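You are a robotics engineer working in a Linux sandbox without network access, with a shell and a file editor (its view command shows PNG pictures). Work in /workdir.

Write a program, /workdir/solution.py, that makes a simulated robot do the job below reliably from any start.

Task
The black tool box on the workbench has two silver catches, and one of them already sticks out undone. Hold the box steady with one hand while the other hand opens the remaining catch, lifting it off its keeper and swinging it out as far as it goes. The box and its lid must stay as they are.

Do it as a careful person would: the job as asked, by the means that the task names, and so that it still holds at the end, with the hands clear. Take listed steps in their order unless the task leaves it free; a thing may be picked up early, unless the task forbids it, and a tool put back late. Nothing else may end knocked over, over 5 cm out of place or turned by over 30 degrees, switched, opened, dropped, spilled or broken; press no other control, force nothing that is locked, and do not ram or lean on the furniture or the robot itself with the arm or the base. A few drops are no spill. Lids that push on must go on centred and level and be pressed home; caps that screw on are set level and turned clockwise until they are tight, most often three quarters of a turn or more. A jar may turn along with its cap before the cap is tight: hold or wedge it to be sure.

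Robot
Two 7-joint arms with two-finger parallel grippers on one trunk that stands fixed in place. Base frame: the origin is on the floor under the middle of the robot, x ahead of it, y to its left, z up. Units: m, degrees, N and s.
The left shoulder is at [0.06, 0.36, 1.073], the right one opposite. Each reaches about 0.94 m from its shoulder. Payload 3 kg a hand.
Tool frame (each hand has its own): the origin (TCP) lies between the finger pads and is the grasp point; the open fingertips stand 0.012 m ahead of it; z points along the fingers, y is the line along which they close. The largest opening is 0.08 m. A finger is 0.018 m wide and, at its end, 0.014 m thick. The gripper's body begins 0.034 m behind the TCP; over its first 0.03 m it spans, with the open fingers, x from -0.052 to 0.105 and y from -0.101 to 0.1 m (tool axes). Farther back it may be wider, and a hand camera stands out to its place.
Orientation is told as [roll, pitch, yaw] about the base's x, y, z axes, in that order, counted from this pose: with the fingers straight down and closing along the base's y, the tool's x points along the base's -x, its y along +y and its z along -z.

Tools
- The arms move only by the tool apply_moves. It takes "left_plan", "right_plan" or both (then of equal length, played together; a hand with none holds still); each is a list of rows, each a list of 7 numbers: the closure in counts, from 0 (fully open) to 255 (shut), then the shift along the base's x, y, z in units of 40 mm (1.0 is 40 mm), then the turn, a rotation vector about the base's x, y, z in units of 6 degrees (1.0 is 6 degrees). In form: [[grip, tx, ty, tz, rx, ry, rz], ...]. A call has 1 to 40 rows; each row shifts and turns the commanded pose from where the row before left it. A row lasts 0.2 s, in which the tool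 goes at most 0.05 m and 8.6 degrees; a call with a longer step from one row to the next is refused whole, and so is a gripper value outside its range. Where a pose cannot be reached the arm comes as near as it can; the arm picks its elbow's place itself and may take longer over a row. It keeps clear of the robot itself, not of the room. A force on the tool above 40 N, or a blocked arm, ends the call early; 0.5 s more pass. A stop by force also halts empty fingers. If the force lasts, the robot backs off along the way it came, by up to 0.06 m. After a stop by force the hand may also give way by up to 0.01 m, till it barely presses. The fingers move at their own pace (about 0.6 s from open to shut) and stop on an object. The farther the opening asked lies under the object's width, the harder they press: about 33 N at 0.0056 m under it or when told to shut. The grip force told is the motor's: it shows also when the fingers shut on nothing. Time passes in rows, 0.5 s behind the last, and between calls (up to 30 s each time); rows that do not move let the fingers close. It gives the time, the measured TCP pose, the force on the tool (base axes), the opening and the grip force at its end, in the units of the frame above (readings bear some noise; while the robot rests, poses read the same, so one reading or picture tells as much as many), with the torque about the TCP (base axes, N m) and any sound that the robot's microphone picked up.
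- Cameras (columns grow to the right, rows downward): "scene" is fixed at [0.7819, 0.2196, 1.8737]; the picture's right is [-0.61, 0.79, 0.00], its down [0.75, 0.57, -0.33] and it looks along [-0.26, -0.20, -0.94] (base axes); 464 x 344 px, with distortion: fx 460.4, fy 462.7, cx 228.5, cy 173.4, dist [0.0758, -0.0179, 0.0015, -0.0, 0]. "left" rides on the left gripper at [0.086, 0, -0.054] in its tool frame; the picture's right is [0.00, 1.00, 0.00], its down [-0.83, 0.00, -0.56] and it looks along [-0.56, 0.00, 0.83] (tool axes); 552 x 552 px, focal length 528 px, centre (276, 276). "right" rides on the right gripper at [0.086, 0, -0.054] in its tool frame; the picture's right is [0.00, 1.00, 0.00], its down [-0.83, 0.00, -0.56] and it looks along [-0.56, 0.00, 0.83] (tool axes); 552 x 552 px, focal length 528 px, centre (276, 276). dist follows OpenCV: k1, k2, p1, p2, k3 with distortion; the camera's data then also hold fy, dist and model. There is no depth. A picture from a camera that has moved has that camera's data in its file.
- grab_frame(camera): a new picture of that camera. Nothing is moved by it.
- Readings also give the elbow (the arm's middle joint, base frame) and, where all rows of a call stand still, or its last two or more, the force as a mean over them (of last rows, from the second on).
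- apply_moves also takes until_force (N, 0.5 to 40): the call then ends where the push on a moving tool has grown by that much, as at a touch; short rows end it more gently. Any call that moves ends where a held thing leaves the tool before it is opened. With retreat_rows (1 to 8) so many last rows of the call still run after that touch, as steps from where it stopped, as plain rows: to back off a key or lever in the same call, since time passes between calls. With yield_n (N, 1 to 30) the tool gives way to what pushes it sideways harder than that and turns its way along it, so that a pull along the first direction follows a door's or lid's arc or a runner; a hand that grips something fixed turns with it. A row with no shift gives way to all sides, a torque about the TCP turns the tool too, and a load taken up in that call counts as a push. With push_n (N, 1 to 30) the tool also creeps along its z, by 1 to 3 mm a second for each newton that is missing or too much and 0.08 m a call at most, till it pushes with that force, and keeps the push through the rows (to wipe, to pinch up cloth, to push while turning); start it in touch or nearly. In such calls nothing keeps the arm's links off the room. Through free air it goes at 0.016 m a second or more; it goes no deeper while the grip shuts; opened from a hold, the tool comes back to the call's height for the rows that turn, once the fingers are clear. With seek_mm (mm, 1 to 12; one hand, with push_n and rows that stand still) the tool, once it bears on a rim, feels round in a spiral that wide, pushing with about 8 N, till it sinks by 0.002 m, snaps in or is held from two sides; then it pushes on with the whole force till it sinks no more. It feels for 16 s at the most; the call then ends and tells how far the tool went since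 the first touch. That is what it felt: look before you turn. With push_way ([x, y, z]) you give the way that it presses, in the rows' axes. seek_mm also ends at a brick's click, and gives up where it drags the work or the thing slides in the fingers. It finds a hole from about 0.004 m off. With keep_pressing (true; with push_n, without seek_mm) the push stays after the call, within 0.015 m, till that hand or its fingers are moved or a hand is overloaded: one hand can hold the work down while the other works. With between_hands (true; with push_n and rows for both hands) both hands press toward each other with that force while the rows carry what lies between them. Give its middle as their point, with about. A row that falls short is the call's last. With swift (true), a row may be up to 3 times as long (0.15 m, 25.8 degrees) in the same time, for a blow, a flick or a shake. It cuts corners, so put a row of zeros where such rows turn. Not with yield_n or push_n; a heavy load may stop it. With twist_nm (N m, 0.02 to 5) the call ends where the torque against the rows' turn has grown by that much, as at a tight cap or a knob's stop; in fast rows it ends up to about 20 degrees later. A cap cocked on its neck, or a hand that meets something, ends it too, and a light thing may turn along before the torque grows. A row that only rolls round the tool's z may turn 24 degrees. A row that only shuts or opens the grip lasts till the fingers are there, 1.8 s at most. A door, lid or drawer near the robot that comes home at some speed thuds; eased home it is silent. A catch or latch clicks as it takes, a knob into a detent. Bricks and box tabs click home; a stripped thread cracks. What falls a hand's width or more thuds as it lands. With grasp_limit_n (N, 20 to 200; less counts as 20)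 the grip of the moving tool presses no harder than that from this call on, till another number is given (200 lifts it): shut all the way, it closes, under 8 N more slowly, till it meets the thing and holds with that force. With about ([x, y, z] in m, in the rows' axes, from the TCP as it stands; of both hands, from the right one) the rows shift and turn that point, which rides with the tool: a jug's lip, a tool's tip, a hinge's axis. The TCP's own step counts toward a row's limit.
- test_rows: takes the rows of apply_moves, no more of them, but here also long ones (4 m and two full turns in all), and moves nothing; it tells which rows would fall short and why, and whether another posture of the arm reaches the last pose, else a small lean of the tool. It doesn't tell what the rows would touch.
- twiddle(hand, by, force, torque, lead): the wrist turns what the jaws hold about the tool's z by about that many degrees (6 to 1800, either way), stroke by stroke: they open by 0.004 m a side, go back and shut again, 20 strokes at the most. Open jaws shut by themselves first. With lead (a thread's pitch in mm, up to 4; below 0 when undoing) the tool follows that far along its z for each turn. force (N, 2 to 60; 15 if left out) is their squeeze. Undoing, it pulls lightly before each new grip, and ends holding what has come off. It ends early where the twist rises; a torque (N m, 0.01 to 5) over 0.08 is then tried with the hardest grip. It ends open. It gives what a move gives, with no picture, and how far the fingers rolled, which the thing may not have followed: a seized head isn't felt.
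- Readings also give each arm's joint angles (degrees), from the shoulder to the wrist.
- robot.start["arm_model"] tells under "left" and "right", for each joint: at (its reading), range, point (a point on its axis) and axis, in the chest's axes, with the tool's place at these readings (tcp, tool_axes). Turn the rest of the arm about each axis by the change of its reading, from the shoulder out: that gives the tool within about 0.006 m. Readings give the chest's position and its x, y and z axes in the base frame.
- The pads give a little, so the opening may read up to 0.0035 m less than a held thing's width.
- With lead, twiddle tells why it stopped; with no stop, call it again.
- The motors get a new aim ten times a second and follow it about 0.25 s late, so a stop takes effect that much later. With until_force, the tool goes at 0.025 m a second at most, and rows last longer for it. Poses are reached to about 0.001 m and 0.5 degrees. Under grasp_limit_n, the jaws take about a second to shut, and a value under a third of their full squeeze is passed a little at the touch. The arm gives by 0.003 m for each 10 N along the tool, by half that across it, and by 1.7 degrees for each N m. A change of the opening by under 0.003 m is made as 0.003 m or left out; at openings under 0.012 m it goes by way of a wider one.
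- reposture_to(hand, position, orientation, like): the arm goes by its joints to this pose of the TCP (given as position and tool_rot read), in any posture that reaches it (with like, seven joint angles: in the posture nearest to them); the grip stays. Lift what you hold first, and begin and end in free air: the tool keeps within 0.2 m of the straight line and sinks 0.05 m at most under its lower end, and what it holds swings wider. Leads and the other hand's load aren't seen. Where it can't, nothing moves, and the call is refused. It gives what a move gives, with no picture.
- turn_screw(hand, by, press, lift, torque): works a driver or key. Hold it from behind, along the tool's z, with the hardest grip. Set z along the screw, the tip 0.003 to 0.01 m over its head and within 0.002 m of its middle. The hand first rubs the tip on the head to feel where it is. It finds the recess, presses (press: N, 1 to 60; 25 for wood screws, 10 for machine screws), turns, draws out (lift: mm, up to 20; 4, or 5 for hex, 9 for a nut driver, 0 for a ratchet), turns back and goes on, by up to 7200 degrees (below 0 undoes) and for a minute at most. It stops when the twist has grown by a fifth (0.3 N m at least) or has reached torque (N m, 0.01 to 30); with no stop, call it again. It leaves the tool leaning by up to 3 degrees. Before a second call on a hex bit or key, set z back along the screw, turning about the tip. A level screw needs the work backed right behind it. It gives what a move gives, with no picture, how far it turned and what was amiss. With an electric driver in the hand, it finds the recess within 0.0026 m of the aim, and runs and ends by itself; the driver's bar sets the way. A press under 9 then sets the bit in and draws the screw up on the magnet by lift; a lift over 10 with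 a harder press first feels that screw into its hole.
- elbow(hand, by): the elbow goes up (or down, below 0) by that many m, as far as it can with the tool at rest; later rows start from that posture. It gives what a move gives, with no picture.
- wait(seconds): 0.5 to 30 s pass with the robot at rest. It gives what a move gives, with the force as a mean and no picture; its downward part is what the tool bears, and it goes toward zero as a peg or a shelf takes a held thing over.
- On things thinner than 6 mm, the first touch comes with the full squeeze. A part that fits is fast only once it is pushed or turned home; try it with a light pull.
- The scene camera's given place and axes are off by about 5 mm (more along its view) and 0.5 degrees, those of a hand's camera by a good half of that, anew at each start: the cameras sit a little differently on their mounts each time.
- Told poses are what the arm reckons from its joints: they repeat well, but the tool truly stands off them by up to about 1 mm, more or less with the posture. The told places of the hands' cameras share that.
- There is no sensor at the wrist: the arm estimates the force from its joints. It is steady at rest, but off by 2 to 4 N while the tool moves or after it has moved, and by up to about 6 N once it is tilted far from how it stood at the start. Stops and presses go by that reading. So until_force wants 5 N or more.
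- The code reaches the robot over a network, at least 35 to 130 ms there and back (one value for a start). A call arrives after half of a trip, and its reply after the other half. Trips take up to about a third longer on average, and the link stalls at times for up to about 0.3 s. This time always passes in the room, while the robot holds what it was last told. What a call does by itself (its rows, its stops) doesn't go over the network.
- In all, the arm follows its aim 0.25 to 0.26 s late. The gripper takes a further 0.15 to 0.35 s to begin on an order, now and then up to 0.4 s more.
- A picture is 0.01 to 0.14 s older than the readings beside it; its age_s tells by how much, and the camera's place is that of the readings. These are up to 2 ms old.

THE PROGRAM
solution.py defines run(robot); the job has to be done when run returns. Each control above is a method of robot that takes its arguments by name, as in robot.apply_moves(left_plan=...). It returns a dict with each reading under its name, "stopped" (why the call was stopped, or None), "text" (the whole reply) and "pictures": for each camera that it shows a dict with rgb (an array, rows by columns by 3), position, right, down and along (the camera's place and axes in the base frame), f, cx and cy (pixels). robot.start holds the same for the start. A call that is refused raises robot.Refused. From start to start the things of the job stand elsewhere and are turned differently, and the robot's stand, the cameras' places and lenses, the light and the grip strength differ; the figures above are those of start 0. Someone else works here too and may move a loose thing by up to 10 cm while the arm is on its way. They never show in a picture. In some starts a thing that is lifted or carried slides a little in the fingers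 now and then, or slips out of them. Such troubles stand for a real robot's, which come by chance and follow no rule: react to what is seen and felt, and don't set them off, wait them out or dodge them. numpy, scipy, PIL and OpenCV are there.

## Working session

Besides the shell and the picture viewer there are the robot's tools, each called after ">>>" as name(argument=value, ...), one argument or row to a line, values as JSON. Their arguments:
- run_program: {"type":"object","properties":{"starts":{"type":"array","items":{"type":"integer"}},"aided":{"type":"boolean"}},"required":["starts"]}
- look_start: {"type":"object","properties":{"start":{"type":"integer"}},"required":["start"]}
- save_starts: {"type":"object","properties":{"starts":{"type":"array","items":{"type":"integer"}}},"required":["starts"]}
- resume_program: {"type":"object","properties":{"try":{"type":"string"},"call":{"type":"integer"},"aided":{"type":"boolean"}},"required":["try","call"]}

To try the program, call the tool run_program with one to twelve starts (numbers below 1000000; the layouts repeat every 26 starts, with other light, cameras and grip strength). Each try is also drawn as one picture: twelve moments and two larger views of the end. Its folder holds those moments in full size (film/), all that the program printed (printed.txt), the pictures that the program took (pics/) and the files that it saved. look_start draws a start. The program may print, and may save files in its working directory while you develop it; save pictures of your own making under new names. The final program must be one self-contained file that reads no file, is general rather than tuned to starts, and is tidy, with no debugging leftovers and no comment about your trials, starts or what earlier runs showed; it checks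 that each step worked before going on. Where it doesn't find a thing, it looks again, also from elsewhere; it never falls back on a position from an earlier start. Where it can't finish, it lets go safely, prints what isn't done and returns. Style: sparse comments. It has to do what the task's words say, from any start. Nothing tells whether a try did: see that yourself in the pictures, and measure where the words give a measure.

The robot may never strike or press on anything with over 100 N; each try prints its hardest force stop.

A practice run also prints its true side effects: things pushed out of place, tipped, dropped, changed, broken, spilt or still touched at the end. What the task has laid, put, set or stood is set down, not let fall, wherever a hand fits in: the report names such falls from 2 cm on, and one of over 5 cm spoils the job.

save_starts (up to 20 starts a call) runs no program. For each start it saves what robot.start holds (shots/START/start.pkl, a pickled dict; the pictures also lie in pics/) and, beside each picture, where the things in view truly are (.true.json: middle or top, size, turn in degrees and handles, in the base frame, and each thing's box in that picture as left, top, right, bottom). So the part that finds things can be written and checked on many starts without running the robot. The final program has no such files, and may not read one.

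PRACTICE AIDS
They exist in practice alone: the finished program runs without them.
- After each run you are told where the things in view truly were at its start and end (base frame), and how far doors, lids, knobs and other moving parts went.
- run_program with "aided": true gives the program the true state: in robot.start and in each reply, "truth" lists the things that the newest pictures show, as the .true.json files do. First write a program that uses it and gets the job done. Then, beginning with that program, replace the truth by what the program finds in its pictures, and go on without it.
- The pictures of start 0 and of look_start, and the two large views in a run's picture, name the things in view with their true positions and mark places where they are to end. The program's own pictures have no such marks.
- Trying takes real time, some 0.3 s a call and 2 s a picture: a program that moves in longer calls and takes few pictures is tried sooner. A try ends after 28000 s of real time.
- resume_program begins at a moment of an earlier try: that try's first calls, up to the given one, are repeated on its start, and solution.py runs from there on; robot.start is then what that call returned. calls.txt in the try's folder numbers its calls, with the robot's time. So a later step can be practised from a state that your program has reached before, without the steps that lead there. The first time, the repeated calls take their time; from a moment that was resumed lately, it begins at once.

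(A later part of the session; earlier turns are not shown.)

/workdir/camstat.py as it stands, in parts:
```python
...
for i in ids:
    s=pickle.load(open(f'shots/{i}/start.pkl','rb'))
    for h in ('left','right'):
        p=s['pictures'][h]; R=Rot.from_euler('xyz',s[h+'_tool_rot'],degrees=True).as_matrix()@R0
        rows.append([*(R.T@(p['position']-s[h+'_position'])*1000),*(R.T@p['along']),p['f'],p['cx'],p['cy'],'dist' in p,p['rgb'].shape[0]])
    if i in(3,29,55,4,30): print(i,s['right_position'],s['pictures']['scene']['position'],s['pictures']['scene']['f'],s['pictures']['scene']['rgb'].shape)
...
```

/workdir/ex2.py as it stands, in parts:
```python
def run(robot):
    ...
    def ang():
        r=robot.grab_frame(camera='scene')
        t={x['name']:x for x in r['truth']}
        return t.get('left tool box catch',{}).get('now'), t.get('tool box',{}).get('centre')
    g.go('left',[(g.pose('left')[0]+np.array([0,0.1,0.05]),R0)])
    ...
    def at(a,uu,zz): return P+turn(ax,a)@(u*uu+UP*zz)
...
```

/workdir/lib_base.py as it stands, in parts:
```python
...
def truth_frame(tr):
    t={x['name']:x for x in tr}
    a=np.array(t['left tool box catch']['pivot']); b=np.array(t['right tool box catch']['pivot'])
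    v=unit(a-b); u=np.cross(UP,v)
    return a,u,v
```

```bash
cd /workdir; cat > vis.py <<'E'
import cv2
import numpy as np
from scipy.ndimage import map_coordinates
from scipy.spatial.transform import Rotation

UP = np.array([0.0, 0.0, 1.0])
LID_HEIGHT = 1.04
LID_TOP, HINGE_OUT, CATCH_SIDE = 0.0845, 0.114, 0.112


def unit(v):
    return np.asarray(v, float) / np.linalg.norm(v)


def turn(axis, degrees):
    return Rotation.from_rotvec(unit(axis) * np.radians(degrees)).as_matrix()


def project(pic, points):
    d = points - np.asarray(pic["position"])
    depth = np.maximum(d @ np.asarray(pic["along"]), 1e-3)
    x, y = d @ np.asarray(pic["right"]) / depth, d @ np.asarray(pic["down"]) / depth
    if "dist" in pic:
        k1, k2, p1, p2, k3 = pic["dist"]
        r = np.minimum(x * x + y * y, 1.0)
        k = 1 + r * (k1 + r * (k2 + r * k3))
        x, y = (x * k + 2 * p1 * x * y + p2 * (r + 2 * x * x),
                y * k + 2 * p2 * x * y + p1 * (r + 2 * y * y))
    return np.stack([pic["cx"] + pic["f"] * x, pic["cy"] + pic.get("fy", pic["f"]) * y], -1)


def edge_field(rgb, sigma, knee):
    """Edge strength (0..1) with the doubled angle of the edge's normal, as a complex picture."""
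    image = cv2.GaussianBlur(np.log(rgb.astype(np.float32) + 20), (0, 0), sigma)
    g = cv2.Sobel(image, -1, 1, 0) / 8 + 1j * cv2.Sobel(image, -1, 0, 1) / 8
    doubled = (g * g).mean(-1)
    return (doubled / (np.abs(doubled) + knee ** 2)).astype(np.complex64)


def rectangle(u0, u1, v0, v1, z, cut=0.0):
    return [((u, v0 + cut, z), (u, v1 - cut, z)) for u in (u0, u1)] + \
           [((u0 + cut, v, z), (u1 - cut, v, z)) for v in (v0, v1)]


def dots(segments, step):
    """Points along segments given in mm, and their directions."""
    points, ways = [], []
    for a, b in np.array(segments, float):
        n = max(2, round(np.linalg.norm(b - a) / step))
        points.append(a + np.outer((np.arange(n) + 0.5) / n, b - a))
        ways.append(np.tile(unit(b - a), (n, 1)))
    return np.vstack(points) / 1000, np.vstack(ways)


CELL = 0.003
GRID_X, GRID_Y = np.arange(0.15, 1.25, CELL), np.arange(-0.8, 0.8, CELL)


def plan_view(pic, height):
    x, y = np.meshgrid(GRID_X, GRID_Y)
    px = project(pic, np.stack([x, y, np.full_like(x, height)], -1)).astype(np.float32)
    rgb = np.asarray(pic["rgb"])
    view = cv2.remap(rgb, px, None, cv2.INTER_LINEAR, borderMode=cv2.BORDER_REPLICATE)
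    seen = cv2.remap(np.ones(rgb.shape[:2], np.uint8), px, None, cv2.INTER_NEAREST)
    return view, cv2.erode(seen, np.ones((5, 5), np.uint8)).astype(np.float32)


LID_PARTS = [(rectangle(-100, 100, -196, 196, 0, 15), 0.4, 1.5),
             (rectangle(-63, 63, 98, 177, 0, 6) + rectangle(-63, 63, -177, -98, 0, 6), 0.3, 0.8),
             (rectangle(-11, 11, -84, 84, 0, 3), 0.3, 1.0)]


def lid_template(yaw, half=80):
    out = turn(UP, yaw)
    edges = np.zeros((2 * half + 1, 2 * half + 1, 3), np.float32)
    for segments, weight, blur in LID_PARTS:
        points, ways = dots(segments, 2)
        cells = np.round((points @ out.T)[:, :2] / CELL).astype(int) + half
        doubled = -np.exp(2j * np.arctan2(*(ways @ out.T)[:, 1::-1].T)) * weight / len(points)
        layer = np.zeros_like(edges)
        np.add.at(layer, (cells[:, 1], cells[:, 0], 0), doubled.real)
        np.add.at(layer, (cells[:, 1], cells[:, 0], 1), doubled.imag)
        edges += cv2.GaussianBlur(layer, (0, 0), blur)
    x, y = np.meshgrid(*[np.arange(-half, half + 1) * CELL] * 2)
    u, v = x * out[0, 0] + y * out[1, 0], x * out[0, 1] + y * out[1, 1]
    inside = (abs(u) < 0.095) & (abs(v) < 0.19)
    edges[..., 2] = -0.5 * inside / inside.sum()
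    return edges


def find_lid(pics):
    """Middle of the lid, the yaw of its short side (modulo 180 degrees) and how well it fits."""
    total = np.zeros((len(GRID_Y), len(GRID_X), 3), np.float32)
    count = np.zeros(total.shape[:2], np.float32)
    for pic in pics:
        view, seen = plan_view(pic, LID_HEIGHT)
        field = edge_field(view, 0.6, 0.02)
        smooth = cv2.GaussianBlur(view.astype(np.float32), (0, 0), 1.5)
        chroma = (smooth.max(-1) - smooth.min(-1)) / (smooth.sum(-1) + 30)
        coloured = np.clip((chroma - 0.1) / 0.08, 0, 1)
        total += np.dstack([field.real, field.imag, coloured]) * seen[..., None]
        count += seen
    total /= np.maximum(count, 1)[..., None]

    def best(yaws):
        found = []
        for yaw in yaws:
            template = lid_template(yaw)
            _, score, _, (i, j) = cv2.minMaxLoc(cv2.matchTemplate(total, template, cv2.TM_CCORR))
            half = len(template) // 2
            found.append((score, yaw, GRID_X[i + half], GRID_Y[j + half]))
        return max(found)

    yaw = best(np.arange(-90, 90, 3.0))[1]
    score, yaw, x, y = best(yaw + np.arange(-2, 2.1, 0.5))
    return np.array([x, y, LID_HEIGHT]), yaw, score
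E
cat > t1.py <<'E'
import pickle,glob,json,os,time,sys
from vis import *
def truth(i):
    t={}
    for c in ('scene','left','right'):
        for x in json.load(open(f'shots/{i}/pics/000_{c}.true.json'))['things']: t[x['name']]=x
    ax=np.array(t['left tool box catch']['axis']); v=-unit(ax); u=np.cross(UP,v)
    if 'right tool box catch' in t:
        v=unit(np.array(t['left tool box catch']['pivot'])-t['right tool box catch']['pivot']); u=np.cross(UP,v)
    return np.array(t['tool box']['centre']),np.degrees(np.arctan2(u[1],u[0]))
ids=sorted(int(os.path.basename(d)) for d in glob.glob('shots/*'))
if __name__=='__main__':
  for i in ids:
    s=pickle.load(open(f'shots/{i}/start.pkl','rb')); c,y=truth(i)
    t=time.time(); m,yaw,sc=find_lid([s['pictures']['scene']])
    print(i,np.round((m-c)[:2]*1000),round((yaw-y+90)%180-90,1),round(sc,2),round(time.time()-t,1),end=' | ' if ids.index(i)%3<2 else '\n')
E
python3 t1.py
```

```text
0 [-2. -6.] 0.0 0.71 1.1 | 1 [-3.  6.] 0.2 0.64 1.2 | 2 [-5. 10.] -0.0 0.66 1.1
3 [-1.  5.] 1.2 0.52 1.1 | 4 [ 0. 12.] 0.6 0.74 1.1 | 5 [2. 3.] 0.1 0.58 1.1
6 [ 2. -3.] 0.1 0.7 1.2 | 7 [0. 3.] 1.0 0.69 1.1 | 8 [ 6. -2.] 1.0 0.69 1.1
9 [9. 2.] -0.9 0.67 1.0 | 10 [-5.  2.] -0.4 0.71 1.0 | 11 [-5.  2.] 0.9 0.7 1.1
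12 [-3. -9.] 1.0 0.59 1.0 | 13 [ 2. -6.] 1.5 0.63 1.1 | 14 [-3. -2.] -0.6 0.6 1.1
15 [-5.  9.] -0.4 0.57 1.2 | 16 [  4. -16.] 0.5 0.64 1.1 | 17 [ 2. -3.] 0.5 0.67 1.0
18 [-8.  0.] -0.0 0.7 1.0 | 19 [6. 5.] 1.8 0.71 1.2 | 20 [-5.  4.] -0.4 0.67 1.0
21 [-2. -4.] 0.3 0.65 1.0 | 22 [-4.  0.] 0.9 0.54 1.1 | 23 [ 0. -1.] 1.5 0.69 1.1
24 [0. 6.] 0.1 0.65 1.1 | 25 [-4. -5.] 0.2 0.69 1.1 | 28 [4. 1.] 0.4 0.65 1.0
29 [-4. -4.] -0.8 0.62 1.2 | 30 [-12.   9.] -0.4 0.67 1.1 | 31 [-10.   3.] 0.1 0.73 1.1
35 [-9. -4.] 0.1 0.66 1.1 | 37 [-5. -4.] 0.9 0.7 1.2 | 38 [-6.  0.] 1.0 0.73 1.1
39 [-1.  9.] 1.5 0.6 1.1 | 40 [-6.  1.] 1.4 0.62 1.1 | 46 [-11. -11.] -0.4 0.5 1.1
48 [2. 6.] 0.4 0.75 1.1 | 51 [5. 4.] 0.2 0.7 1.1 | 55 [-1. -4.] 0.2 0.52 1.3
64 [-3.  0.] 1.0 0.72 1.1 | 65 [-1.  6.] -0.5 0.64 1.1 | 66 [-3.  1.] 0.9 0.62 1.0
81 [8. 2.] 0.7 0.54 1.0 | 91 [-4.  0.] -0.5 0.65 1.0 | 92 [-6.  1.] -0.6 0.69 1.0
107 [-1.  5.] -0.8 0.58 1.2 | 
```

```bash
cd /workdir; cat > mot.py <<'E'


TOOL_DOWN = np.diag([-1.0, 1.0, -1.0])
YAW_FROM = {"left": -270.0, "right": -90.0}
SHUT = 255


def opening(gap):
    return round(SHUT * (1 - gap / 0.08))


def attitude(yaw, lean):
    """Fingers down, the wrist leaning towards the side of the hand's camera."""
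    return Rotation.from_euler("yz", [-lean, yaw], degrees=True).as_matrix() @ TOOL_DOWN


def heading(way):
    return np.degrees(np.arctan2(way[1], way[0]))


def row(grip, shift=(0, 0, 0), rotation=np.eye(3)):
    spin = Rotation.from_matrix(rotation).as_rotvec(degrees=True)
    return [int(grip), *(float(x) / 0.04 for x in shift), *(float(x) / 6 for x in spin)]


class Hand:
    def __init__(self, rig, name):
        self.rig, self.name, self.grip = rig, name, 0

    def read(self, key):
        return np.array(self.rig.state[f"{self.name}_{key}"], float)

    def wound(self, yaw):
        return (yaw - YAW_FROM[self.name]) % 360 + YAW_FROM[self.name]

    def rows(self, stops, step=0.04):
        """Rows from the present pose through stops of (position, yaw, lean)."""
        rpy = self.read("tool_rot")
        place, axes = self.read("position"), Rotation.from_euler("xyz", rpy, degrees=True).as_matrix() @ TOOL_DOWN
        angles, rows = np.array([self.wound(rpy[2]), -rpy[1]]), []
        for goal, yaw, lean in stops:
            shift, change = goal - place, np.array([self.wound(yaw), lean]) - angles
            n = int(max(np.linalg.norm(shift) / step, np.linalg.norm(change) / 7.5)) + 1
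            for k in range(1, n + 1):
                after = attitude(*(angles + change * k / n))
                rows.append(row(self.grip, shift / n, after @ axes.T))
                axes = after
            place, angles = goal, angles + change
        return rows

    def play(self, rows, **options):
        return self.rig.play({self: rows}, **options)

    def move(self, *stops, step=0.04, **options):
        return self.play(self.rows(stops, step), **options)

    def set_grip(self, grip):
        self.grip = grip
        return self.play([row(grip)])


class Rig:
    def __init__(self, robot):
        self.robot, self.state = robot, robot.start
        self.hands = {name: Hand(self, name) for name in ("left", "right")}

    def play(self, plans, **options):
        """Plays rows of one or both hands; tells why they stopped early, or None."""
        length = max(map(len, plans.values()))
        plans = {hand: rows + [row(hand.grip)] * (length - len(rows)) for hand, rows in plans.items()}
        for first in range(0, length, 40):
            part = {f"{hand.name}_plan": rows[first:first + 40] for hand, rows in plans.items()}
            self.state = self.robot.apply_moves(**part, **options)
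            if self.state["stopped"]:
                return self.state["stopped"]
        return None

    def picture(self, camera):
        return self.robot.grab_frame(camera=camera)["pictures"][camera]
E
cat > ex3.py <<'E'
import pickle
def run(robot):
    rig=Rig(robot); out={}
    def truth():
        r=robot.grab_frame(camera='scene'); t={x['name']:x for x in r['truth']}
        return t, r['pictures']['scene']
    def status(tag):
        t,_=truth(); c=t.get('left tool box catch',{})
        print(tag,'ang',c.get('now'),'slide',np.round((np.array(c.get('pivot',P))-P)*1000),'Fw',np.round(B.T@W.read('force'),1),'Fh',np.round(B.T@H.read('force'),1),'gap',W.read('finger_gap'),H.read('finger_gap'))
    rig.play({h:h.rows([(np.array([0.42,s*0.42,1.25]),0,0)]) for h,s in ((rig.hands['left'],1),(rig.hands['right'],-1))})
    t,out['scene']=truth(); out['truth']=t
    P=np.array(t['left tool box catch']['pivot']); v=unit(P-t['right tool box catch']['pivot']); u=np.cross(UP,v)
    B=np.column_stack([u,v,UP]); ax=np.cross(UP,u)
    W,H=(rig.hands['left'],rig.hands['right']) if v[1]>0 else (rig.hands['right'],rig.hands['left'])
    yw=heading(-u); yh=heading(v)
    def look(dy=0):
        return (P+UP*0.17+turn(UP,dy)@u*0.04,yw+dy,0)
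    def err(h,p): return np.round((h.read('position')-p)*1000,1)
    for dy in (0,-35,35,0):
        s=W.move(look(dy)); print('look',dy,s,err(W,look(dy)[0]))
        if dy or 'v0' not in out: out[f'v{dy}']=rig.picture(W.name)
    HP=P-u*0.113-v*(0.112+0.04)+UP*(0.0845+0.014)
    H.grip=opening(0.055)
    s=H.move((HP+UP*0.07,yh,15),(HP+UP*0.025,yh,15)); print('hover',s,err(H,HP+UP*0.025))
    s=H.move((HP-UP*0.012,yh,15),until_force=6); print('touch',bool(s),err(H,HP))
    H.set_grip(SHUT)
    s=H.play([row(SHUT)]*10,push_n=25,keep_pressing=True,push_way=[float(x) for x in unit(-UP-0.35*u)])
    status('held'); print(err(H,HP),rig.state.get(H.name+'_still pressing with'))
    out['held']=rig.picture(W.name)
    def at(a): return P+turn(ax,a)@(u*0.009+UP*0.052)
    L=10
    W.grip=opening(0.062)
    back=-attitude(yw,L)[:,2]
    s=W.move((at(0)+back*0.06,yw,L),(at(0)+back*0.03,yw,L)); print('pre',s,err(W,at(0)+back*0.03))
    s=W.move((at(0),yw,L),until_force=7); print('down',s,err(W,at(0)))
    W.set_grip(SHUT); status('pinched')
    F0=W.read('force'); a=0; lean=L
    for b in (5,10,15,25,40,55,70,85,95):
        n=max(1,int((b-a)/4)); dl=(5 if b<=15 else 0)/3
        rad=turn(ax,a)@UP; F=W.read('force'); give=np.zeros(3)
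        for d in (rad,v):
            f=F@d; give+=d*np.sign(f)*max(abs(f)-3,0)*0.00025
        rows=[row(SHUT,at(a+(b-a)*(k+1)/n)-at(a+(b-a)*k/n)+give/n,turn(ax,dl/n)) for k in range(n)]
        s=W.play(rows); a=b
        status(f'{b} {s}')
    rows=[row(SHUT,at(a+2*(k+1))-at(a+2*k)) for k in range(10)]
    s=W.play(rows,until_force=8); status(f'end {bool(s)}')
    d=W.read('position')-P; print('tcp angle',np.degrees(np.arctan2(d@u,d@UP))-9.8,np.hypot(d@u,d@UP),rig.state[W.name+'_joint angles'],rig.state[W.name+'_tool_rot'])
    W.set_grip(opening(0.062)); status('released')
    s=W.move((W.read('position')+back*0.08,yw,L),look()); print(s)
    out['open']=rig.picture(W.name)
    H.set_grip(opening(0.055)); s=H.move((HP+UP*0.08,yh,15)); print(s)
    status('done'); out['truth_end']=truth()[0]
    pickle.dump(out,open('shots.pkl','wb'))
E
cat vis.py mot.py ex3.py > solution.py
```

```text
(no output)
```

>>> run_program(
  starts=[3,7],
  aided=true,
)

```text
start 3: the program crashed; ended at 3 s after 2 calls; force stops 0; side effects: none; picture: runs/006_start3/film.png
truly, at the start (base frame, m): tool box middle [0.595, 0.002, 0.921], turned 81.0 degrees; left tool box catch middle [0.697, -0.127, 0.987], turned to 0.0 degrees (shut 0.0, open 100.0); tool box lid middle [0.598, 0.001, 1.027], turned to -0.0 degrees (shut 0.0, open 105.0); right tool box catch middle [0.754, 0.091, 0.945], turned to 100.0 degrees (shut 0.0, open 100.0); right started nail middle [0.83, 0.255, 0.956], slid to 0.0 (shut 0.0, open 0.018); bench hammer middle [0.804, 0.02, 0.873], turned 88.0 degrees; tester switch middle [0.843, -0.375, 0.896], slid to 0.0 (shut 0.0, open 0.012); block with batten middle [0.83, 0.31, 0.901], turned -90.0 degrees
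truly, at the end (base frame, m): tool box middle [0.595, 0.002, 0.921], turned 81.0 degrees; left tool box catch middle [0.697, -0.127, 0.987], turned to 0.0 degrees (shut 0.0, open 100.0)
truly, parts that move: left tool box catch turns from 0 (shut) to 100 (open) degrees: 0 at the start, 0 to 0 on the way, 0 at the end; tool box lid turns from 0 (shut) to 105 (open) degrees: -0 at the start, -0 to -0 on the way, -0 at the end; right tool box catch turns from 0 (shut) to 100 (open) degrees: 100 at the start, 100 to 100 on the way, 100 at the end; right started nail slides from 0 (shut) to 18 (open) mm: 0 at the start, 0 to 0 on the way, 0 at the end; tester switch slides from 0 (shut) to 12 (open) mm: 0 at the start, 0 to 0 on the way, 0 at the end
Traceback (most recent call last):
  File "solution.py", line 207, in run
    P=np.array(t['left tool box catch']['pivot']); v=unit(P-t['right tool box catch']['pivot']); u=np.cross(UP,v)
                                                            ~^^^^^^^^^^^^^^^^^^^^^^^^
KeyError: 'right tool box catch'

start 7: the program ran to its end; ended at 45 s after 47 calls; force stops 0; side effects: none; picture: runs/006_start7/film.png
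truly, at the start (base frame, m): tool box middle [0.645, -0.209, 0.921], turned -89.0 degrees; left tool box catch middle [0.523, -0.099, 0.987], turned to 0.0 degrees (shut 0.0, open 100.0); right tool box catch middle [0.503, -0.324, 0.945], turned to 100.0 degrees (shut 0.0, open 100.0); tool box lid middle [0.642, -0.209, 1.027], turned to -0.0 degrees (shut 0.0, open 105.0); right started nail middle [0.88, 0.255, 0.956], slid to 0.0 (shut 0.0, open 0.018); bench hammer middle [0.854, 0.02, 0.873], turned 88.0 degrees
truly, at the end (base frame, m): tool box middle [0.641, -0.211, 0.922], turned -90.0 degrees; left tool box catch middle [0.497, -0.099, 0.945], turned to 100.0 degrees (shut 0.0, open 100.0); tool box lid middle [0.638, -0.211, 1.027], turned to -0.0 degrees (shut 0.0, open 105.0); tester switch middle [0.893, -0.375, 0.896], slid to 0.0 (shut 0.0, open 0.012); oak offcut middle [0.97, -0.18, 0.88], turned -90.0 degrees
truly, parts that move: left tool box catch turns from 0 (shut) to 100 (open) degrees: 0 at the start, 0 to 100 on the way, 100 at the end; right tool box catch turns from 0 (shut) to 100 (open) degrees: 100 at the start, 100 to 100 on the way, 100 at the end; tool box lid turns from 0 (shut) to 105 (open) degrees: -0 at the start, -0 to -0 on the way, -0 at the end; right started nail slides from 0 (shut) to 18 (open) mm: 0 at the start, 0 to 0 on the way, 0 at the end; tester switch slides from 0 (shut) to 12 (open) mm: 0 at the start, 0 to 0 on the way, 0 at the end
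look 0 None [ 0.4 -0.6  0.8]
look -35 None [ 0.4  0.6 -0.1]
look 35 None [ 0.2 -0.7  0. ]
look 0 None [-0.4 -0.2  0. ]
hover None [ 0.   0.4 -1.1]
touch True [ 0.3  0.7 -1. ]
held ang 0.0 slide [2. 0. 0.] Fw [-0.1 -0.1  0.4] Fh [ 6.1  0.9 24.9] gap 0.08 0.0219
[ 3.4  0.9 -1.5] 25
pre None [ 1.1 -0.4  0.2]
down None [-0.4 -0.  -0.2]
pinched ang 0.1 slide [2. 0. 0.] Fw [-2.7 -1.5  2.4] Fh [ 6.8  1.  25.6] gap 0.038 0.0219
5 None ang 1.0 slide [2. 0. 0.] Fw [-10.4  -6.5   3.2] Fh [ 7.4  1.3 25.8] gap 0.038 0.0219
10 None ang 6.8 slide [2. 0. 0.] Fw [-7.4 -1.8  2.8] Fh [ 5.9  0.6 24.6] gap 0.038 0.0219
15 None ang 12.9 slide [2. 0. 0.] Fw [-7.3 -1.5  2. ] Fh [ 6.5  0.6 23.8] gap 0.038 0.0219
25 None ang 21.5 slide [2. 0. 0.] Fw [-5.1  2.6  5.5] Fh [ 6.   0.9 25.1] gap 0.038 0.0219
40 None ang 35.6 slide [2. 0. 0.] Fw [-2.9  2.3  7.4] Fh [ 7.3  0.8 22.8] gap 0.038 0.0219
55 None ang 51.3 slide [2. 0. 0.] Fw [2.7 5.2 8.7] Fh [ 5.5  0.2 24.4] gap 0.038 0.0219
70 None ang 66.9 slide [2. 0. 0.] Fw [3.1 2.4 8. ] Fh [ 4.9  0.6 24.2] gap 0.038 0.0219
85 None ang 80.9 slide [2. 0. 0.] Fw [4.3 2.5 6. ] Fh [ 3.5  0.5 24. ] gap 0.038 0.0219
95 None ang 90.9 slide [3. 0. 0.] Fw [ 5.5 -0.1  6.1] Fh [ 5.8  0.7 23.2] gap 0.038 0.0219
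end True ang 99.9 slide [ 4. -1.  0.] Fw [ 3.2 -1.2  2.2] Fh [ 3.6  0.2 25. ] gap 0.0377 0.0219
tcp angle 101.43688435375243 0.05549042076162517 [31.9, 19.7, 18.3, 117.0, -29.5, 38.2, 72.3] [0.2, -15.2, 1.2]
released ang 100.0 slide [ 4. -1.  0.] Fw [ 0.7 -0.8  0.7] Fh [ 3.6 -0.  25.6] gap 0.0619 0.0219
None
None
done ang 100.0 slide [-2.  0.  0.] Fw [-0.3  0.2  0.2] Fh [-2.6 -0.3 -0.2] gap 0.0619 0.055
```

```bash
cd /workdir; ls runs/006_start3/pics; python3 -c "
import pickle,cv2,numpy as np,glob
o=pickle.load(open('runs/006_start7/shots.pkl','rb'))
ims=[cv2.resize(o[k]['rgb'][:,:,::-1],(460,460),interpolation=cv2.INTER_AREA) for k in ('v0','v-35','v35','held','open')]
s=cv2.imread(sorted(glob.glob('runs/006_start3/pics/*scene.png'))[-1]); z=np.zeros((460,460,3),np.uint8); z[:344]=s[:,:460]; ims.append(z)
cv2.imwrite('m.png',np.vstack([np.hstack(ims[:3]),np.hstack(ims[3:6])]))
"
```

```text
000_left.json
000_left.png
000_right.json
000_right.png
000_scene.json
000_scene.png
002_scene.json
002_scene.png
```

View /workdir/m.png

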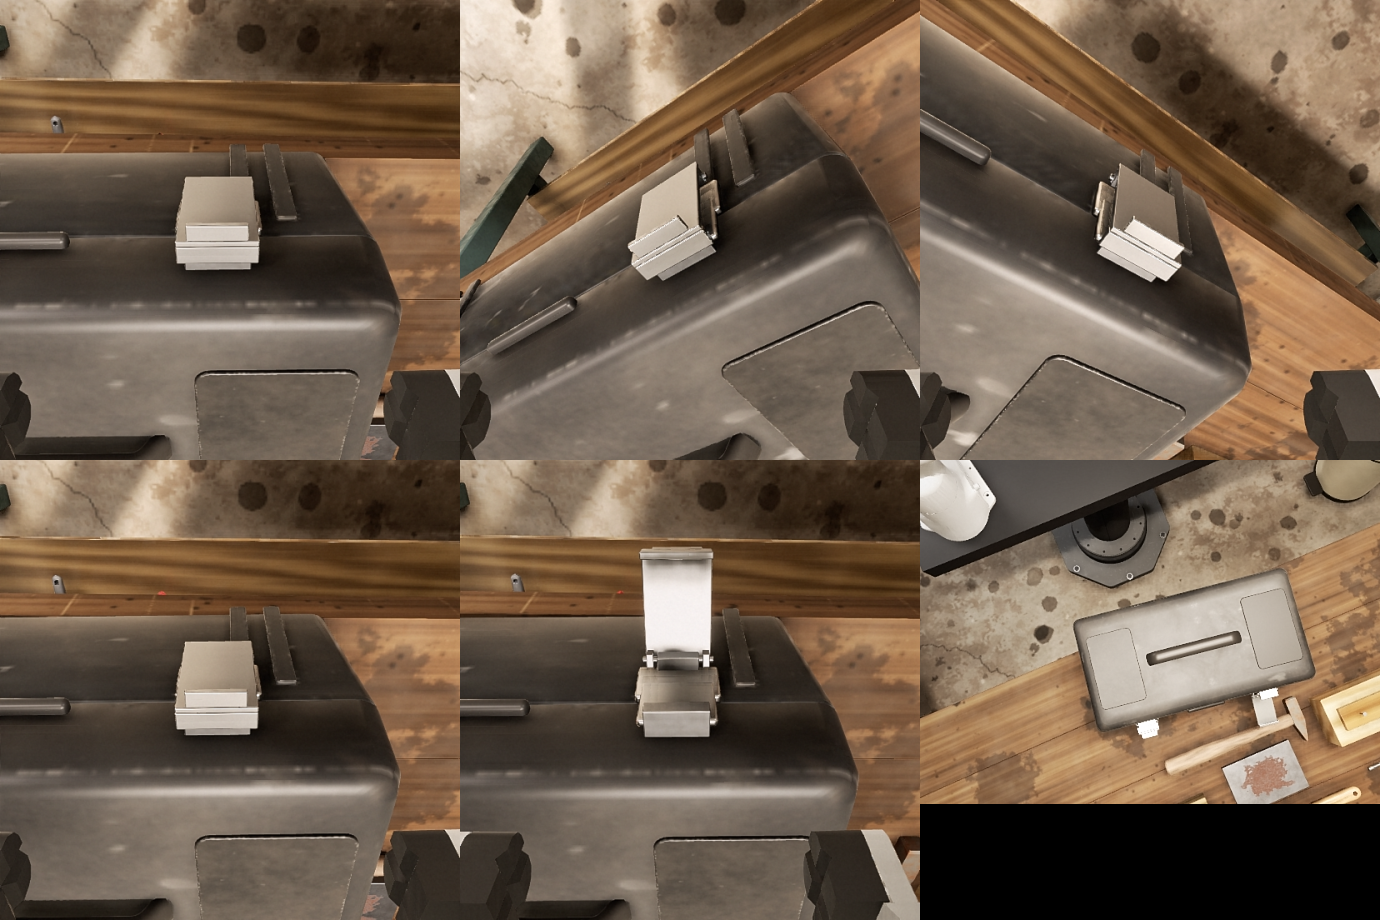

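```bash
cd /workdir; python3 - <<'E'
s=open('ex3.py').read()
s=s.replace("t,out['scene']=truth(); out['truth']=t","t,out['scene']=truth(); t={**{x['name']:x for x in robot.start['truth']},**t}; out['truth']=t")
s=s.replace("v=unit(P-t['right tool box catch']['pivot']);","v=unit(P-t['right tool box catch']['pivot']) if 'right tool box catch' in t else -unit(t['left tool box catch']['axis']);")
s=s.replace("print('look',dy,s,err(W,look(dy)[0]))","e=err(W,look(dy)[0]); (s or abs(e).max()>2) and print('look',dy,s,e)")
s=s.replace(",push_way=[float(x) for x in unit(-UP-0.35*u)]",",push_way=[0,0,-1]")
s=s.replace("for b in (5,10,15,25,40,55,70,85,95):","for b in (3,6,9,15,30,50,70,90):")
s=s.replace("dl=(5 if b<=15 else 0)/3","dl=(b-a)/3 if b<=15 else 0")
s=s.replace("range(10)]\n    s=W.play(rows,until","range(12)]\n    s=W.play(rows,until")
s=s.replace("    H.set_grip(opening(0.055)); s=H.move","    H.play([row(SHUT)]*8,push_n=3,push_way=[0,0,-1]); status('eased')\n    H.set_grip(opening(0.055)); s=H.move")
s=s.replace("'Fw',np.round(B.T@W.read('force'),1),'Fh',np.round(B.T@H.read('force'),1),'gap',W.read('finger_gap'),H.read('finger_gap'))","'Fw',np.round(B.T@W.read('force')),'Fh',np.round(B.T@H.read('force')),W.read('finger_gap'))")
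s=s.replace("    pickle.dump(out","    for i in range(100): print(' '*30)\n    pickle.dump(out")
open('ex3.py','w').write(s)
E
cat vis.py mot.py ex3.py > solution.py
```

```text
(no output)
```

>>> run_program(
  starts=[3,21,9,13,16,8],
  aided=true,
)

```text
start 3: the program ran to its end; ended at 51 s after 47 calls; force stops 0; side effects: none; picture: runs/007_start3/film.png
truly, at the start (base frame, m): tool box middle [0.595, 0.002, 0.921], turned 81.0 degrees; left tool box catch middle [0.697, -0.127, 0.987], turned to 0.0 degrees (shut 0.0, open 100.0); tool box lid middle [0.598, 0.001, 1.027], turned to -0.0 degrees (shut 0.0, open 105.0); right tool box catch middle [0.754, 0.091, 0.945], turned to 100.0 degrees (shut 0.0, open 100.0); right started nail middle [0.83, 0.255, 0.956], slid to 0.0 (shut 0.0, open 0.018); bench hammer middle [0.804, 0.02, 0.873], turned 88.0 degrees; tester switch middle [0.843, -0.375, 0.896], slid to 0.0 (shut 0.0, open 0.012); block with batten middle [0.83, 0.31, 0.901], turned -90.0 degrees
truly, at the end (base frame, m): tool box middle [0.596, 0.002, 0.922], turned 81.0 degrees; left tool box catch middle [0.721, -0.13, 0.945], turned to 100.0 degrees (shut 0.0, open 100.0); tool box lid middle [0.598, 0.002, 1.027], turned to -0.0 degrees (shut 0.0, open 105.0); right tool box catch middle [0.755, 0.091, 0.945], turned to 100.0 degrees (shut 0.0, open 100.0); oak offcut middle [0.92, -0.18, 0.88], turned -90.0 degrees; bench hammer middle [0.804, 0.02, 0.873], turned 88.0 degrees; steel plate middle [0.89, 0.05, 0.866], turned -90.0 degrees; right started nail middle [0.83, 0.255, 0.956], slid to 0.0 (shut 0.0, open 0.018); wire brush middle [0.975, 0.07, 0.88], turned -90.0 degrees; tin of paste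 wax middle [1.05, -0.22, 0.875], turned -90.0 degrees; block with batten middle [0.83, 0.31, 0.901], turned -90.0 degrees; 16 mm cable gland middle [1.11, -0.019, 0.954], turned -93.0 degrees
truly, parts that move: left tool box catch turns from 0 (shut) to 100 (open) degrees: 0 at the start, 0 to 100 on the way, 100 at the end; tool box lid turns from 0 (shut) to 105 (open) degrees: -0 at the start, -0 to -0 on the way, -0 at the end; right tool box catch turns from 0 (shut) to 100 (open) degrees: 100 at the start, 100 to 100 on the way, 100 at the end; right started nail slides from 0 (shut) to 18 (open) mm: 0 at the start, 0 to 0 on the way, 0 at the end; tester switch slides from 0 (shut) to 12 (open) mm: 0 at the start, 0 to 0 on the way, 0 at the end; third right small parts cabinet drawer slides from 0 (shut) to 125 (open) mm: 0 at the start, 0 to 0 on the way, 0 at the end

start 21: the program ran to its end; ended at 49 s after 47 calls; force stops 0; side effects: none; picture: runs/007_start21/film.png
truly, at the start (base frame, m): tool box middle [0.587, 0.107, 0.921], turned -93.0 degrees; left tool box catch middle [0.474, 0.226, 0.987], turned to 0.0 degrees (shut 0.0, open 100.0); tool box lid middle [0.584, 0.107, 1.027], turned to -0.0 degrees (shut 0.0, open 105.0); right tool box catch middle [0.437, 0.004, 0.945], turned to 100.0 degrees (shut 0.0, open 100.0)
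truly, at the end (base frame, m): tool box middle [0.586, 0.107, 0.922], turned -94.0 degrees; left tool box catch middle [0.45, 0.229, 0.945], turned to 100.0 degrees (shut 0.0, open 100.0); tool box lid middle [0.584, 0.107, 1.027], turned to -0.0 degrees (shut 0.0, open 105.0); right tool box catch middle [0.435, 0.005, 0.945], turned to 100.0 degrees (shut 0.0, open 100.0); bench hammer middle [0.804, 0.02, 0.873], turned 88.0 degrees; steel plate middle [0.89, 0.05, 0.866], turned -90.0 degrees; block with batten middle [0.83, 0.31, 0.901], turned -90.0 degrees; left started nail middle [0.83, 0.365, 0.956], slid to 0.0 (shut 0.0, open 0.018)
truly, parts that move: left tool box catch turns from 0 (shut) to 100 (open) degrees: 0 at the start, 0 to 100 on the way, 100 at the end; tool box lid turns from 0 (shut) to 105 (open) degrees: -0 at the start, -0 to -0 on the way, -0 at the end; right tool box catch turns from 0 (shut) to 100 (open) degrees: 100 at the start, 100 to 100 on the way, 100 at the end; left started nail slides from 0 (shut) to 18 (open) mm: 0 at the start, 0 to 0 on the way, 0 at the end

start 9: the program ran to its end; ended at 48 s after 47 calls; force stops 0; side effects: none; picture: runs/007_start9/film.png
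truly, at the start (base frame, m): tool box middle [0.708, 0.11, 0.921], turned -82.0 degrees; left tool box catch middle [0.574, 0.204, 0.987], turned to 0.0 degrees (shut 0.0, open 100.0); right tool box catch middle [0.581, -0.021, 0.945], turned to 100.0 degrees (shut 0.0, open 100.0); tool box lid middle [0.705, 0.11, 1.027], turned to -0.0 degrees (shut 0.0, open 105.0)
truly, at the end (base frame, m): tool box middle [0.708, 0.11, 0.922], turned -82.0 degrees; left tool box catch middle [0.55, 0.201, 0.945], turned to 99.8 degrees (shut 0.0, open 100.0); tool box lid middle [0.705, 0.109, 1.027], turned to -0.0 degrees (shut 0.0, open 105.0); right tool box catch middle [0.58, -0.021, 0.945], turned to 100.0 degrees (shut 0.0, open 100.0); bench hammer middle [0.904, 0.02, 0.873], turned 88.0 degrees; steel plate middle [0.99, 0.05, 0.866], turned -90.0 degrees; block with batten middle [0.93, 0.31, 0.901], turned -90.0 degrees
truly, parts that move: left tool box catch turns from 0 (shut) to 100 (open) degrees: 0 at the start, 0 to 100 on the way, 99.8 at the end; right tool box catch turns from 0 (shut) to 100 (open) degrees: 100 at the start, 100 to 100 on the way, 100 at the end; tool box lid turns from 0 (shut) to 105 (open) degrees: -0 at the start, -0 to -0 on the way, -0 at the end

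start 13: the program ran to its end; ended at 46 s after 47 calls; force stops 0; side effects: none; picture: runs/007_start13/film.png
truly, at the start (base frame, m): tool box middle [0.58, -0.176, 0.921], turned -92.0 degrees; left tool box catch middle [0.463, -0.06, 0.987], turned to 0.0 degrees (shut 0.0, open 100.0); tool box lid middle [0.577, -0.176, 1.027], turned to -0.0 degrees (shut 0.0, open 105.0); right tool box catch middle [0.433, -0.284, 0.945], turned to 100.0 degrees (shut 0.0, open 100.0); tester switch middle [0.843, -0.375, 0.896], slid to 0.0 (shut 0.0, open 0.012)
truly, at the end (base frame, m): tool box middle [0.58, -0.176, 0.922], turned -92.0 degrees; left tool box catch middle [0.44, -0.06, 0.945], turned to 100.0 degrees (shut 0.0, open 100.0); tool box lid middle [0.578, -0.176, 1.027], turned to -0.0 degrees (shut 0.0, open 105.0); oak offcut middle [0.92, -0.18, 0.88], turned -90.0 degrees
truly, parts that move: left tool box catch turns from 0 (shut) to 100 (open) degrees: 0 at the start, 0 to 100 on the way, 100 at the end; tool box lid turns from 0 (shut) to 105 (open) degrees: -0 at the start, -0 to -0 on the way, -0 at the end; right tool box catch turns from 0 (shut) to 100 (open) degrees: 100 at the start, 100 to 100 on the way, 100 at the end; tester switch slides from 0 (shut) to 12 (open) mm: 0 at the start, 0 to 0 on the way, 0 at the end

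start 16: the program ran to its end; ended at 51 s after 47 calls; force stops 0; side effects: none; picture: runs/007_start16/film.png
truly, at the start (base frame, m): tool box middle [0.653, -0.094, 0.921], turned -100.0 degrees; left tool box catch middle [0.553, 0.036, 0.987], turned to 0.0 degrees (shut 0.0, open 100.0); tool box lid middle [0.65, -0.094, 1.027], turned to -0.0 degrees (shut 0.0, open 105.0); right tool box catch middle [0.492, -0.181, 0.945], turned to 100.0 degrees (shut 0.0, open 100.0); right started nail middle [0.88, 0.305, 0.956], slid to 0.0 (shut 0.0, open 0.018); left started nail middle [0.88, 0.415, 0.956], slid to 0.0 (shut 0.0, open 0.018); block with batten middle [0.88, 0.36, 0.901], turned -90.0 degrees; bench hammer middle [0.854, 0.07, 0.873], turned 88.0 degrees; slotted stop block middle [0.87, 0.553, 0.875], slid to 0.0 (shut -0.008, open 0.008)
truly, at the end (base frame, m): tool box middle [0.653, -0.094, 0.922], turned -100.0 degrees; left tool box catch middle [0.53, 0.04, 0.945], turned to 100.0 degrees (shut 0.0, open 100.0); tool box lid middle [0.651, -0.094, 1.027], turned to -0.0 degrees (shut 0.0, open 105.0); right tool box catch middle [0.493, -0.181, 0.945], turned to 100.0 degrees (shut 0.0, open 100.0); tester switch middle [0.893, -0.325, 0.896], slid to 0.0 (shut 0.0, open 0.012); oak offcut middle [0.97, -0.13, 0.88], turned -90.0 degrees; bench hammer middle [0.854, 0.07, 0.873], turned 88.0 degrees
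truly, parts that move: left tool box catch turns from 0 (shut) to 100 (open) degrees: 0 at the start, 0 to 100 on the way, 100 at the end; tool box lid turns from 0 (shut) to 105 (open) degrees: -0 at the start, -0 to -0 on the way, -0 at the end; right tool box catch turns from 0 (shut) to 100 (open) degrees: 100 at the start, 100 to 100 on the way, 100 at the end; right started nail slides from 0 (shut) to 18 (open) mm: 0 at the start, 0 to 0 on the way, 0 at the end; left started nail slides from 0 (shut) to 18 (open) mm: 0 at the start, 0 to 0 on the way, 0 at the end; slotted stop block slides from -8 (shut) to 8 (open) mm: 0 at the start, 0 to 0 on the way, 0 at the end; tester switch slides from 0 (shut) to 12 (open) mm: 0 at the start, 0 to 0 on the way, 0 at the end

start 8: the program ran to its end; ended at 45 s after 47 calls; force stops 0; side effects: none; picture: runs/007_start8/film.png
truly, at the start (base frame, m): tool box middle [0.63, 0.15, 0.921], turned -91.0 degrees; left tool box catch middle [0.512, 0.264, 0.987], turned to 0.0 degrees (shut 0.0, open 100.0); tool box lid middle [0.627, 0.15, 1.027], turned to -0.0 degrees (shut 0.0, open 105.0); right tool box catch middle [0.484, 0.041, 0.945], turned to 100.0 degrees (shut 0.0, open 100.0)
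truly, at the end (base frame, m): tool box middle [0.63, 0.15, 0.922], turned -91.0 degrees; left tool box catch middle [0.488, 0.265, 0.945], turned to 100.0 degrees (shut 0.0, open 100.0); tool box lid middle [0.627, 0.15, 1.027], turned to -0.0 degrees (shut 0.0, open 105.0); bench hammer middle [0.804, 0.07, 0.873], turned 88.0 degrees; block with batten middle [0.83, 0.36, 0.901], turned -90.0 degrees; left started nail middle [0.83, 0.415, 0.956], slid to 0.0 (shut 0.0, open 0.018)
truly, parts that move: left tool box catch turns from 0 (shut) to 100 (open) degrees: 0 at the start, 0 to 100 on the way, 100 at the end; tool box lid turns from 0 (shut) to 105 (open) degrees: -0 at the start, -0 to -0 on the way, -0 at the end; right tool box catch turns from 0 (shut) to 100 (open) degrees: 100 at the start, 100 to 100 on the way, 100 at the end; left started nail slides from 0 (shut) to 18 (open) mm: 0 at the start, 0 to 0 on the way, 0 at the end
```

```bash
cd /workdir; for s in 3 21; do echo == $s; grep -v '^ *$' runs/007_start$s/printed.txt; done;  for s in 9 13 16 8; do echo == $s; grep -E '^(look|hover|3 |6 |9 |end|tcp|eased|done)' runs/007_start$s/printed.txt; done
```

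```text
== 3
hover None [0.8 0.2 0.2]
touch True [ 0.3  0.5 -1.2]
held ang 0.0 slide [1. 0. 0.] Fw [-1.  0. -0.] Fh [-4. -2. 25.] 0.0801
[ 0.1  0.4 -1.6] 25
pre None [-0.3 -0.1  0.2]
down None [0.6 0.1 0.7]
pinched ang 0.1 slide [1. 0. 0.] Fw [-4.  2.  1.] Fh [-5. -3. 25.] 0.038
3 None ang 0.9 slide [2. 0. 0.] Fw [-6.  2.  3.] Fh [-1. -2. 26.] 0.038
6 None ang 3.6 slide [3. 0. 0.] Fw [-2. -0.  1.] Fh [-1. -1. 26.] 0.038
9 None ang 4.8 slide [3. 0. 0.] Fw [-8.  2.  1.] Fh [ 1. -1. 24.] 0.038
15 None ang 11.3 slide [3. 0. 0.] Fw [-4.  2.  3.] Fh [ 1. -1. 26.] 0.038
30 None ang 25.5 slide [3. 0. 0.] Fw [-4.  1.  7.] Fh [ 1. -1. 26.] 0.038
50 None ang 45.9 slide [3. 0. 0.] Fw [ 0. -1.  8.] Fh [ 1. -1. 26.] 0.038
70 None ang 66.0 slide [3. 0. 0.] Fw [ 5. -1.  6.] Fh [ 0. -1. 26.] 0.038
90 None ang 87.0 slide [2. 0. 0.] Fw [ 6. -1.  2.] Fh [-1. -1. 24.] 0.038
end True ang 100.0 slide [1. 0. 0.] Fw [0. 0. 0.] Fh [-2. -2. 26.] 0.038
tcp angle 99.16436714402104 0.05569572424721641 [12.5, 49.0, 6.6, 62.3, 1.7, 81.9, -154.3] [-0.3, -14.5, 171.3]
released ang 100.0 slide [1. 0. 0.] Fw [-1.  1. -0.] Fh [-2. -2. 26.] 0.0619
None
eased ang 100.0 slide [1. 0. 0.] Fw [-2.  0. -1.] Fh [ 5. -0.  3.] 0.0619
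None
done ang 100.0 slide [1. 0. 0.] Fw [-1.  0. -1.] Fh [ 0. -1. -3.] 0.0619
== 21
hover None [-0.2 -1.4  0.5]
touch True [ 0.4 -1.2 -0.5]
held ang 0.0 slide [0. 0. 0.] Fw [ 2. -1. -1.] Fh [ 2. -2. 26.] 0.0801
[-0.  -1.1 -0.6] 25
pre None [-0.4 -0.  -0. ]
down None [-0.1 -0.1 -0.3]
pinched ang 0.0 slide [0. 0. 0.] Fw [ 1. -3.  2.] Fh [ 2. -2. 26.] 0.0378
3 None ang 0.2 slide [0. 0. 0.] Fw [-6. -3. -1.] Fh [ 3. -2. 26.] 0.0381
6 None ang 3.3 slide [-1.  0.  0.] Fw [-8. -2.  1.] Fh [ 2. -2. 25.] 0.0381
9 None ang 5.6 slide [-1.  0.  0.] Fw [-6. -3.  1.] Fh [ 3. -3. 26.] 0.0381
15 None ang 12.6 slide [-1.  0.  0.] Fw [-4. -2.  1.] Fh [ 2. -2. 24.] 0.0381
30 None ang 26.7 slide [-1.  0.  0.] Fw [-1. -2.  4.] Fh [ 2. -3. 25.] 0.0381
50 None ang 47.1 slide [-1.  0.  0.] Fw [ 3. -2.  6.] Fh [ 1. -2. 24.] 0.0378
70 None ang 67.3 slide [-1.  0.  0.] Fw [ 4. -0.  5.] Fh [ 3. -3. 24.] 0.0381
90 None ang 87.3 slide [0. 0. 0.] Fw [4. 1. 3.] Fh [ 1. -2. 25.] 0.0381
end True ang 100.0 slide [1. 0. 0.] Fw [3. 1. 0.] Fh [ 1. -1. 24.] 0.0378
tcp angle 100.9815032969645 0.05383236318655237 [6.1, -17.9, 15.8, 165.9, 0.1, 16.9, 18.0] [0.1, -15.3, -3.6]
released ang 100.0 slide [1. 0. 0.] Fw [ 2. -1.  0.] Fh [ 2. -2. 25.] 0.0618
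None
eased ang 100.0 slide [1. 0. 0.] Fw [-1. -0. -1.] Fh [-0. -0.  3.] 0.0618
None
done ang 100.0 slide [0. 1. 0.] Fw [-1. -1. -1.] Fh [-2.  2.  1.] 0.0618
== 9
hover None [-0.5  0.6 -0.3]
3 None ang 1.2 slide [-1.  0.  0.] Fw [-7. -1.  2.] Fh [ 2. -1. 25.] 0.038
6 None ang 3.7 slide [-2.  0.  0.] Fw [-5. -1. -0.] Fh [ 3. -2. 24.] 0.038
9 None ang 5.5 slide [-2.  0.  0.] Fw [-8. -2.  2.] Fh [ 2. -2. 26.] 0.038
end True ang 100.0 slide [0. 0. 0.] Fw [3. 0. 0.] Fh [-1. -1. 26.] 0.0376
tcp angle 99.51308395826406 0.056541605419348905 [6.7, -0.7, 12.2, 146.4, -19.2, 21.4, 43.8] [0.1, -15.6, 7.7]
eased ang 99.7 slide [0. 0. 0.] Fw [0. 0. 1.] Fh [ 1. -2.  4.] 0.0616
done ang 99.8 slide [-1.  0.  0.] Fw [0. 1. 0.] Fh [ 1.  0. -1.] 0.0616
== 13
hover None [ 0.3 -0.1 -1. ]
3 None ang 0.2 slide [0. 0. 0.] Fw [-5. -2.  2.] Fh [ 6. -1. 25.] 0.0378
6 None ang 1.5 slide [0. 0. 0.] Fw [-11.  -4.   3.] Fh [ 8. -1. 24.] 0.0378
9 None ang 5.8 slide [0. 0. 0.] Fw [-8. -2.  2.] Fh [ 7. -1. 25.] 0.0378
end True ang 100.0 slide [1. 0. 0.] Fw [ 2. -1.  2.] Fh [ 3. -1. 26.] 0.0378
tcp angle 100.8910300781333 0.05518945117133059 [42.7, 8.4, 8.0, 132.6, -24.7, 31.3, 69.1] [0.0, -15.2, -1.8]
eased ang 100.0 slide [1. 0. 0.] Fw [ 0. -2.  1.] Fh [-3. -0.  2.] 0.0619
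done ang 100.0 slide [1. 0. 0.] Fw [-0. -2.  2.] Fh [-1. -1.  1.] 0.0619
== 16
hover None [0.2 0.4 0.8]
3 None ang 0.3 slide [0. 0. 0.] Fw [-9.  1. -0.] Fh [ 7. -1. 24.] 0.0378
6 None ang 1.1 slide [-1.  0.  0.] Fw [-11.  -1.  -0.] Fh [ 9. -2. 25.] 0.0378
9 None ang 5.7 slide [-1.  0.  0.] Fw [-11.   3.  -1.] Fh [10. -2. 25.] 0.0378
end True ang 99.8 slide [1. 0. 0.] Fw [ 0.  1. -1.] Fh [ 4. -3. 27.] 0.0378
tcp angle 101.29195826315471 0.05446473859890712 [13.9, 7.8, 20.9, 135.8, -20.8, 24.4, 42.7] [-0.6, -15.0, -9.6]
eased ang 100.0 slide [1. 0. 0.] Fw [-3. -1. -0.] Fh [-2. -1.  2.] 0.0616
done ang 100.0 slide [1. 0. 0.] Fw [-1. -0. -0.] Fh [ 1. -1. -0.] 0.0616
== 8
hover None [0.2 0.5 0.8]
3 None ang 1.3 slide [0. 0. 0.] Fw [-7.  0.  2.] Fh [ 5. -2. 24.] 0.0379
6 None ang 4.2 slide [0. 0. 0.] Fw [-7.  0.  1.] Fh [ 4. -1. 26.] 0.0379
9 None ang 7.0 slide [0. 0. 0.] Fw [-3.  1.  4.] Fh [ 5. -1. 26.] 0.0379
end True ang 100.0 slide [1. 0. 0.] Fw [ 6. -1.  1.] Fh [ 5. -1. 25.] 0.0379
tcp angle 100.1400824230275 0.0562988330019907 [1.6, -13.4, 12.8, 161.7, -0.7, 16.8, 13.8] [-0.2, -15.0, -1.2]
eased ang 100.0 slide [1. 0. 0.] Fw [ 1. -0. -1.] Fh [-1.  2.  5.] 0.0619
done ang 100.0 slide [0. 0. 0.] Fw [ 1. -1. -2.] Fh [-0. -0.  1.] 0.0619
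```

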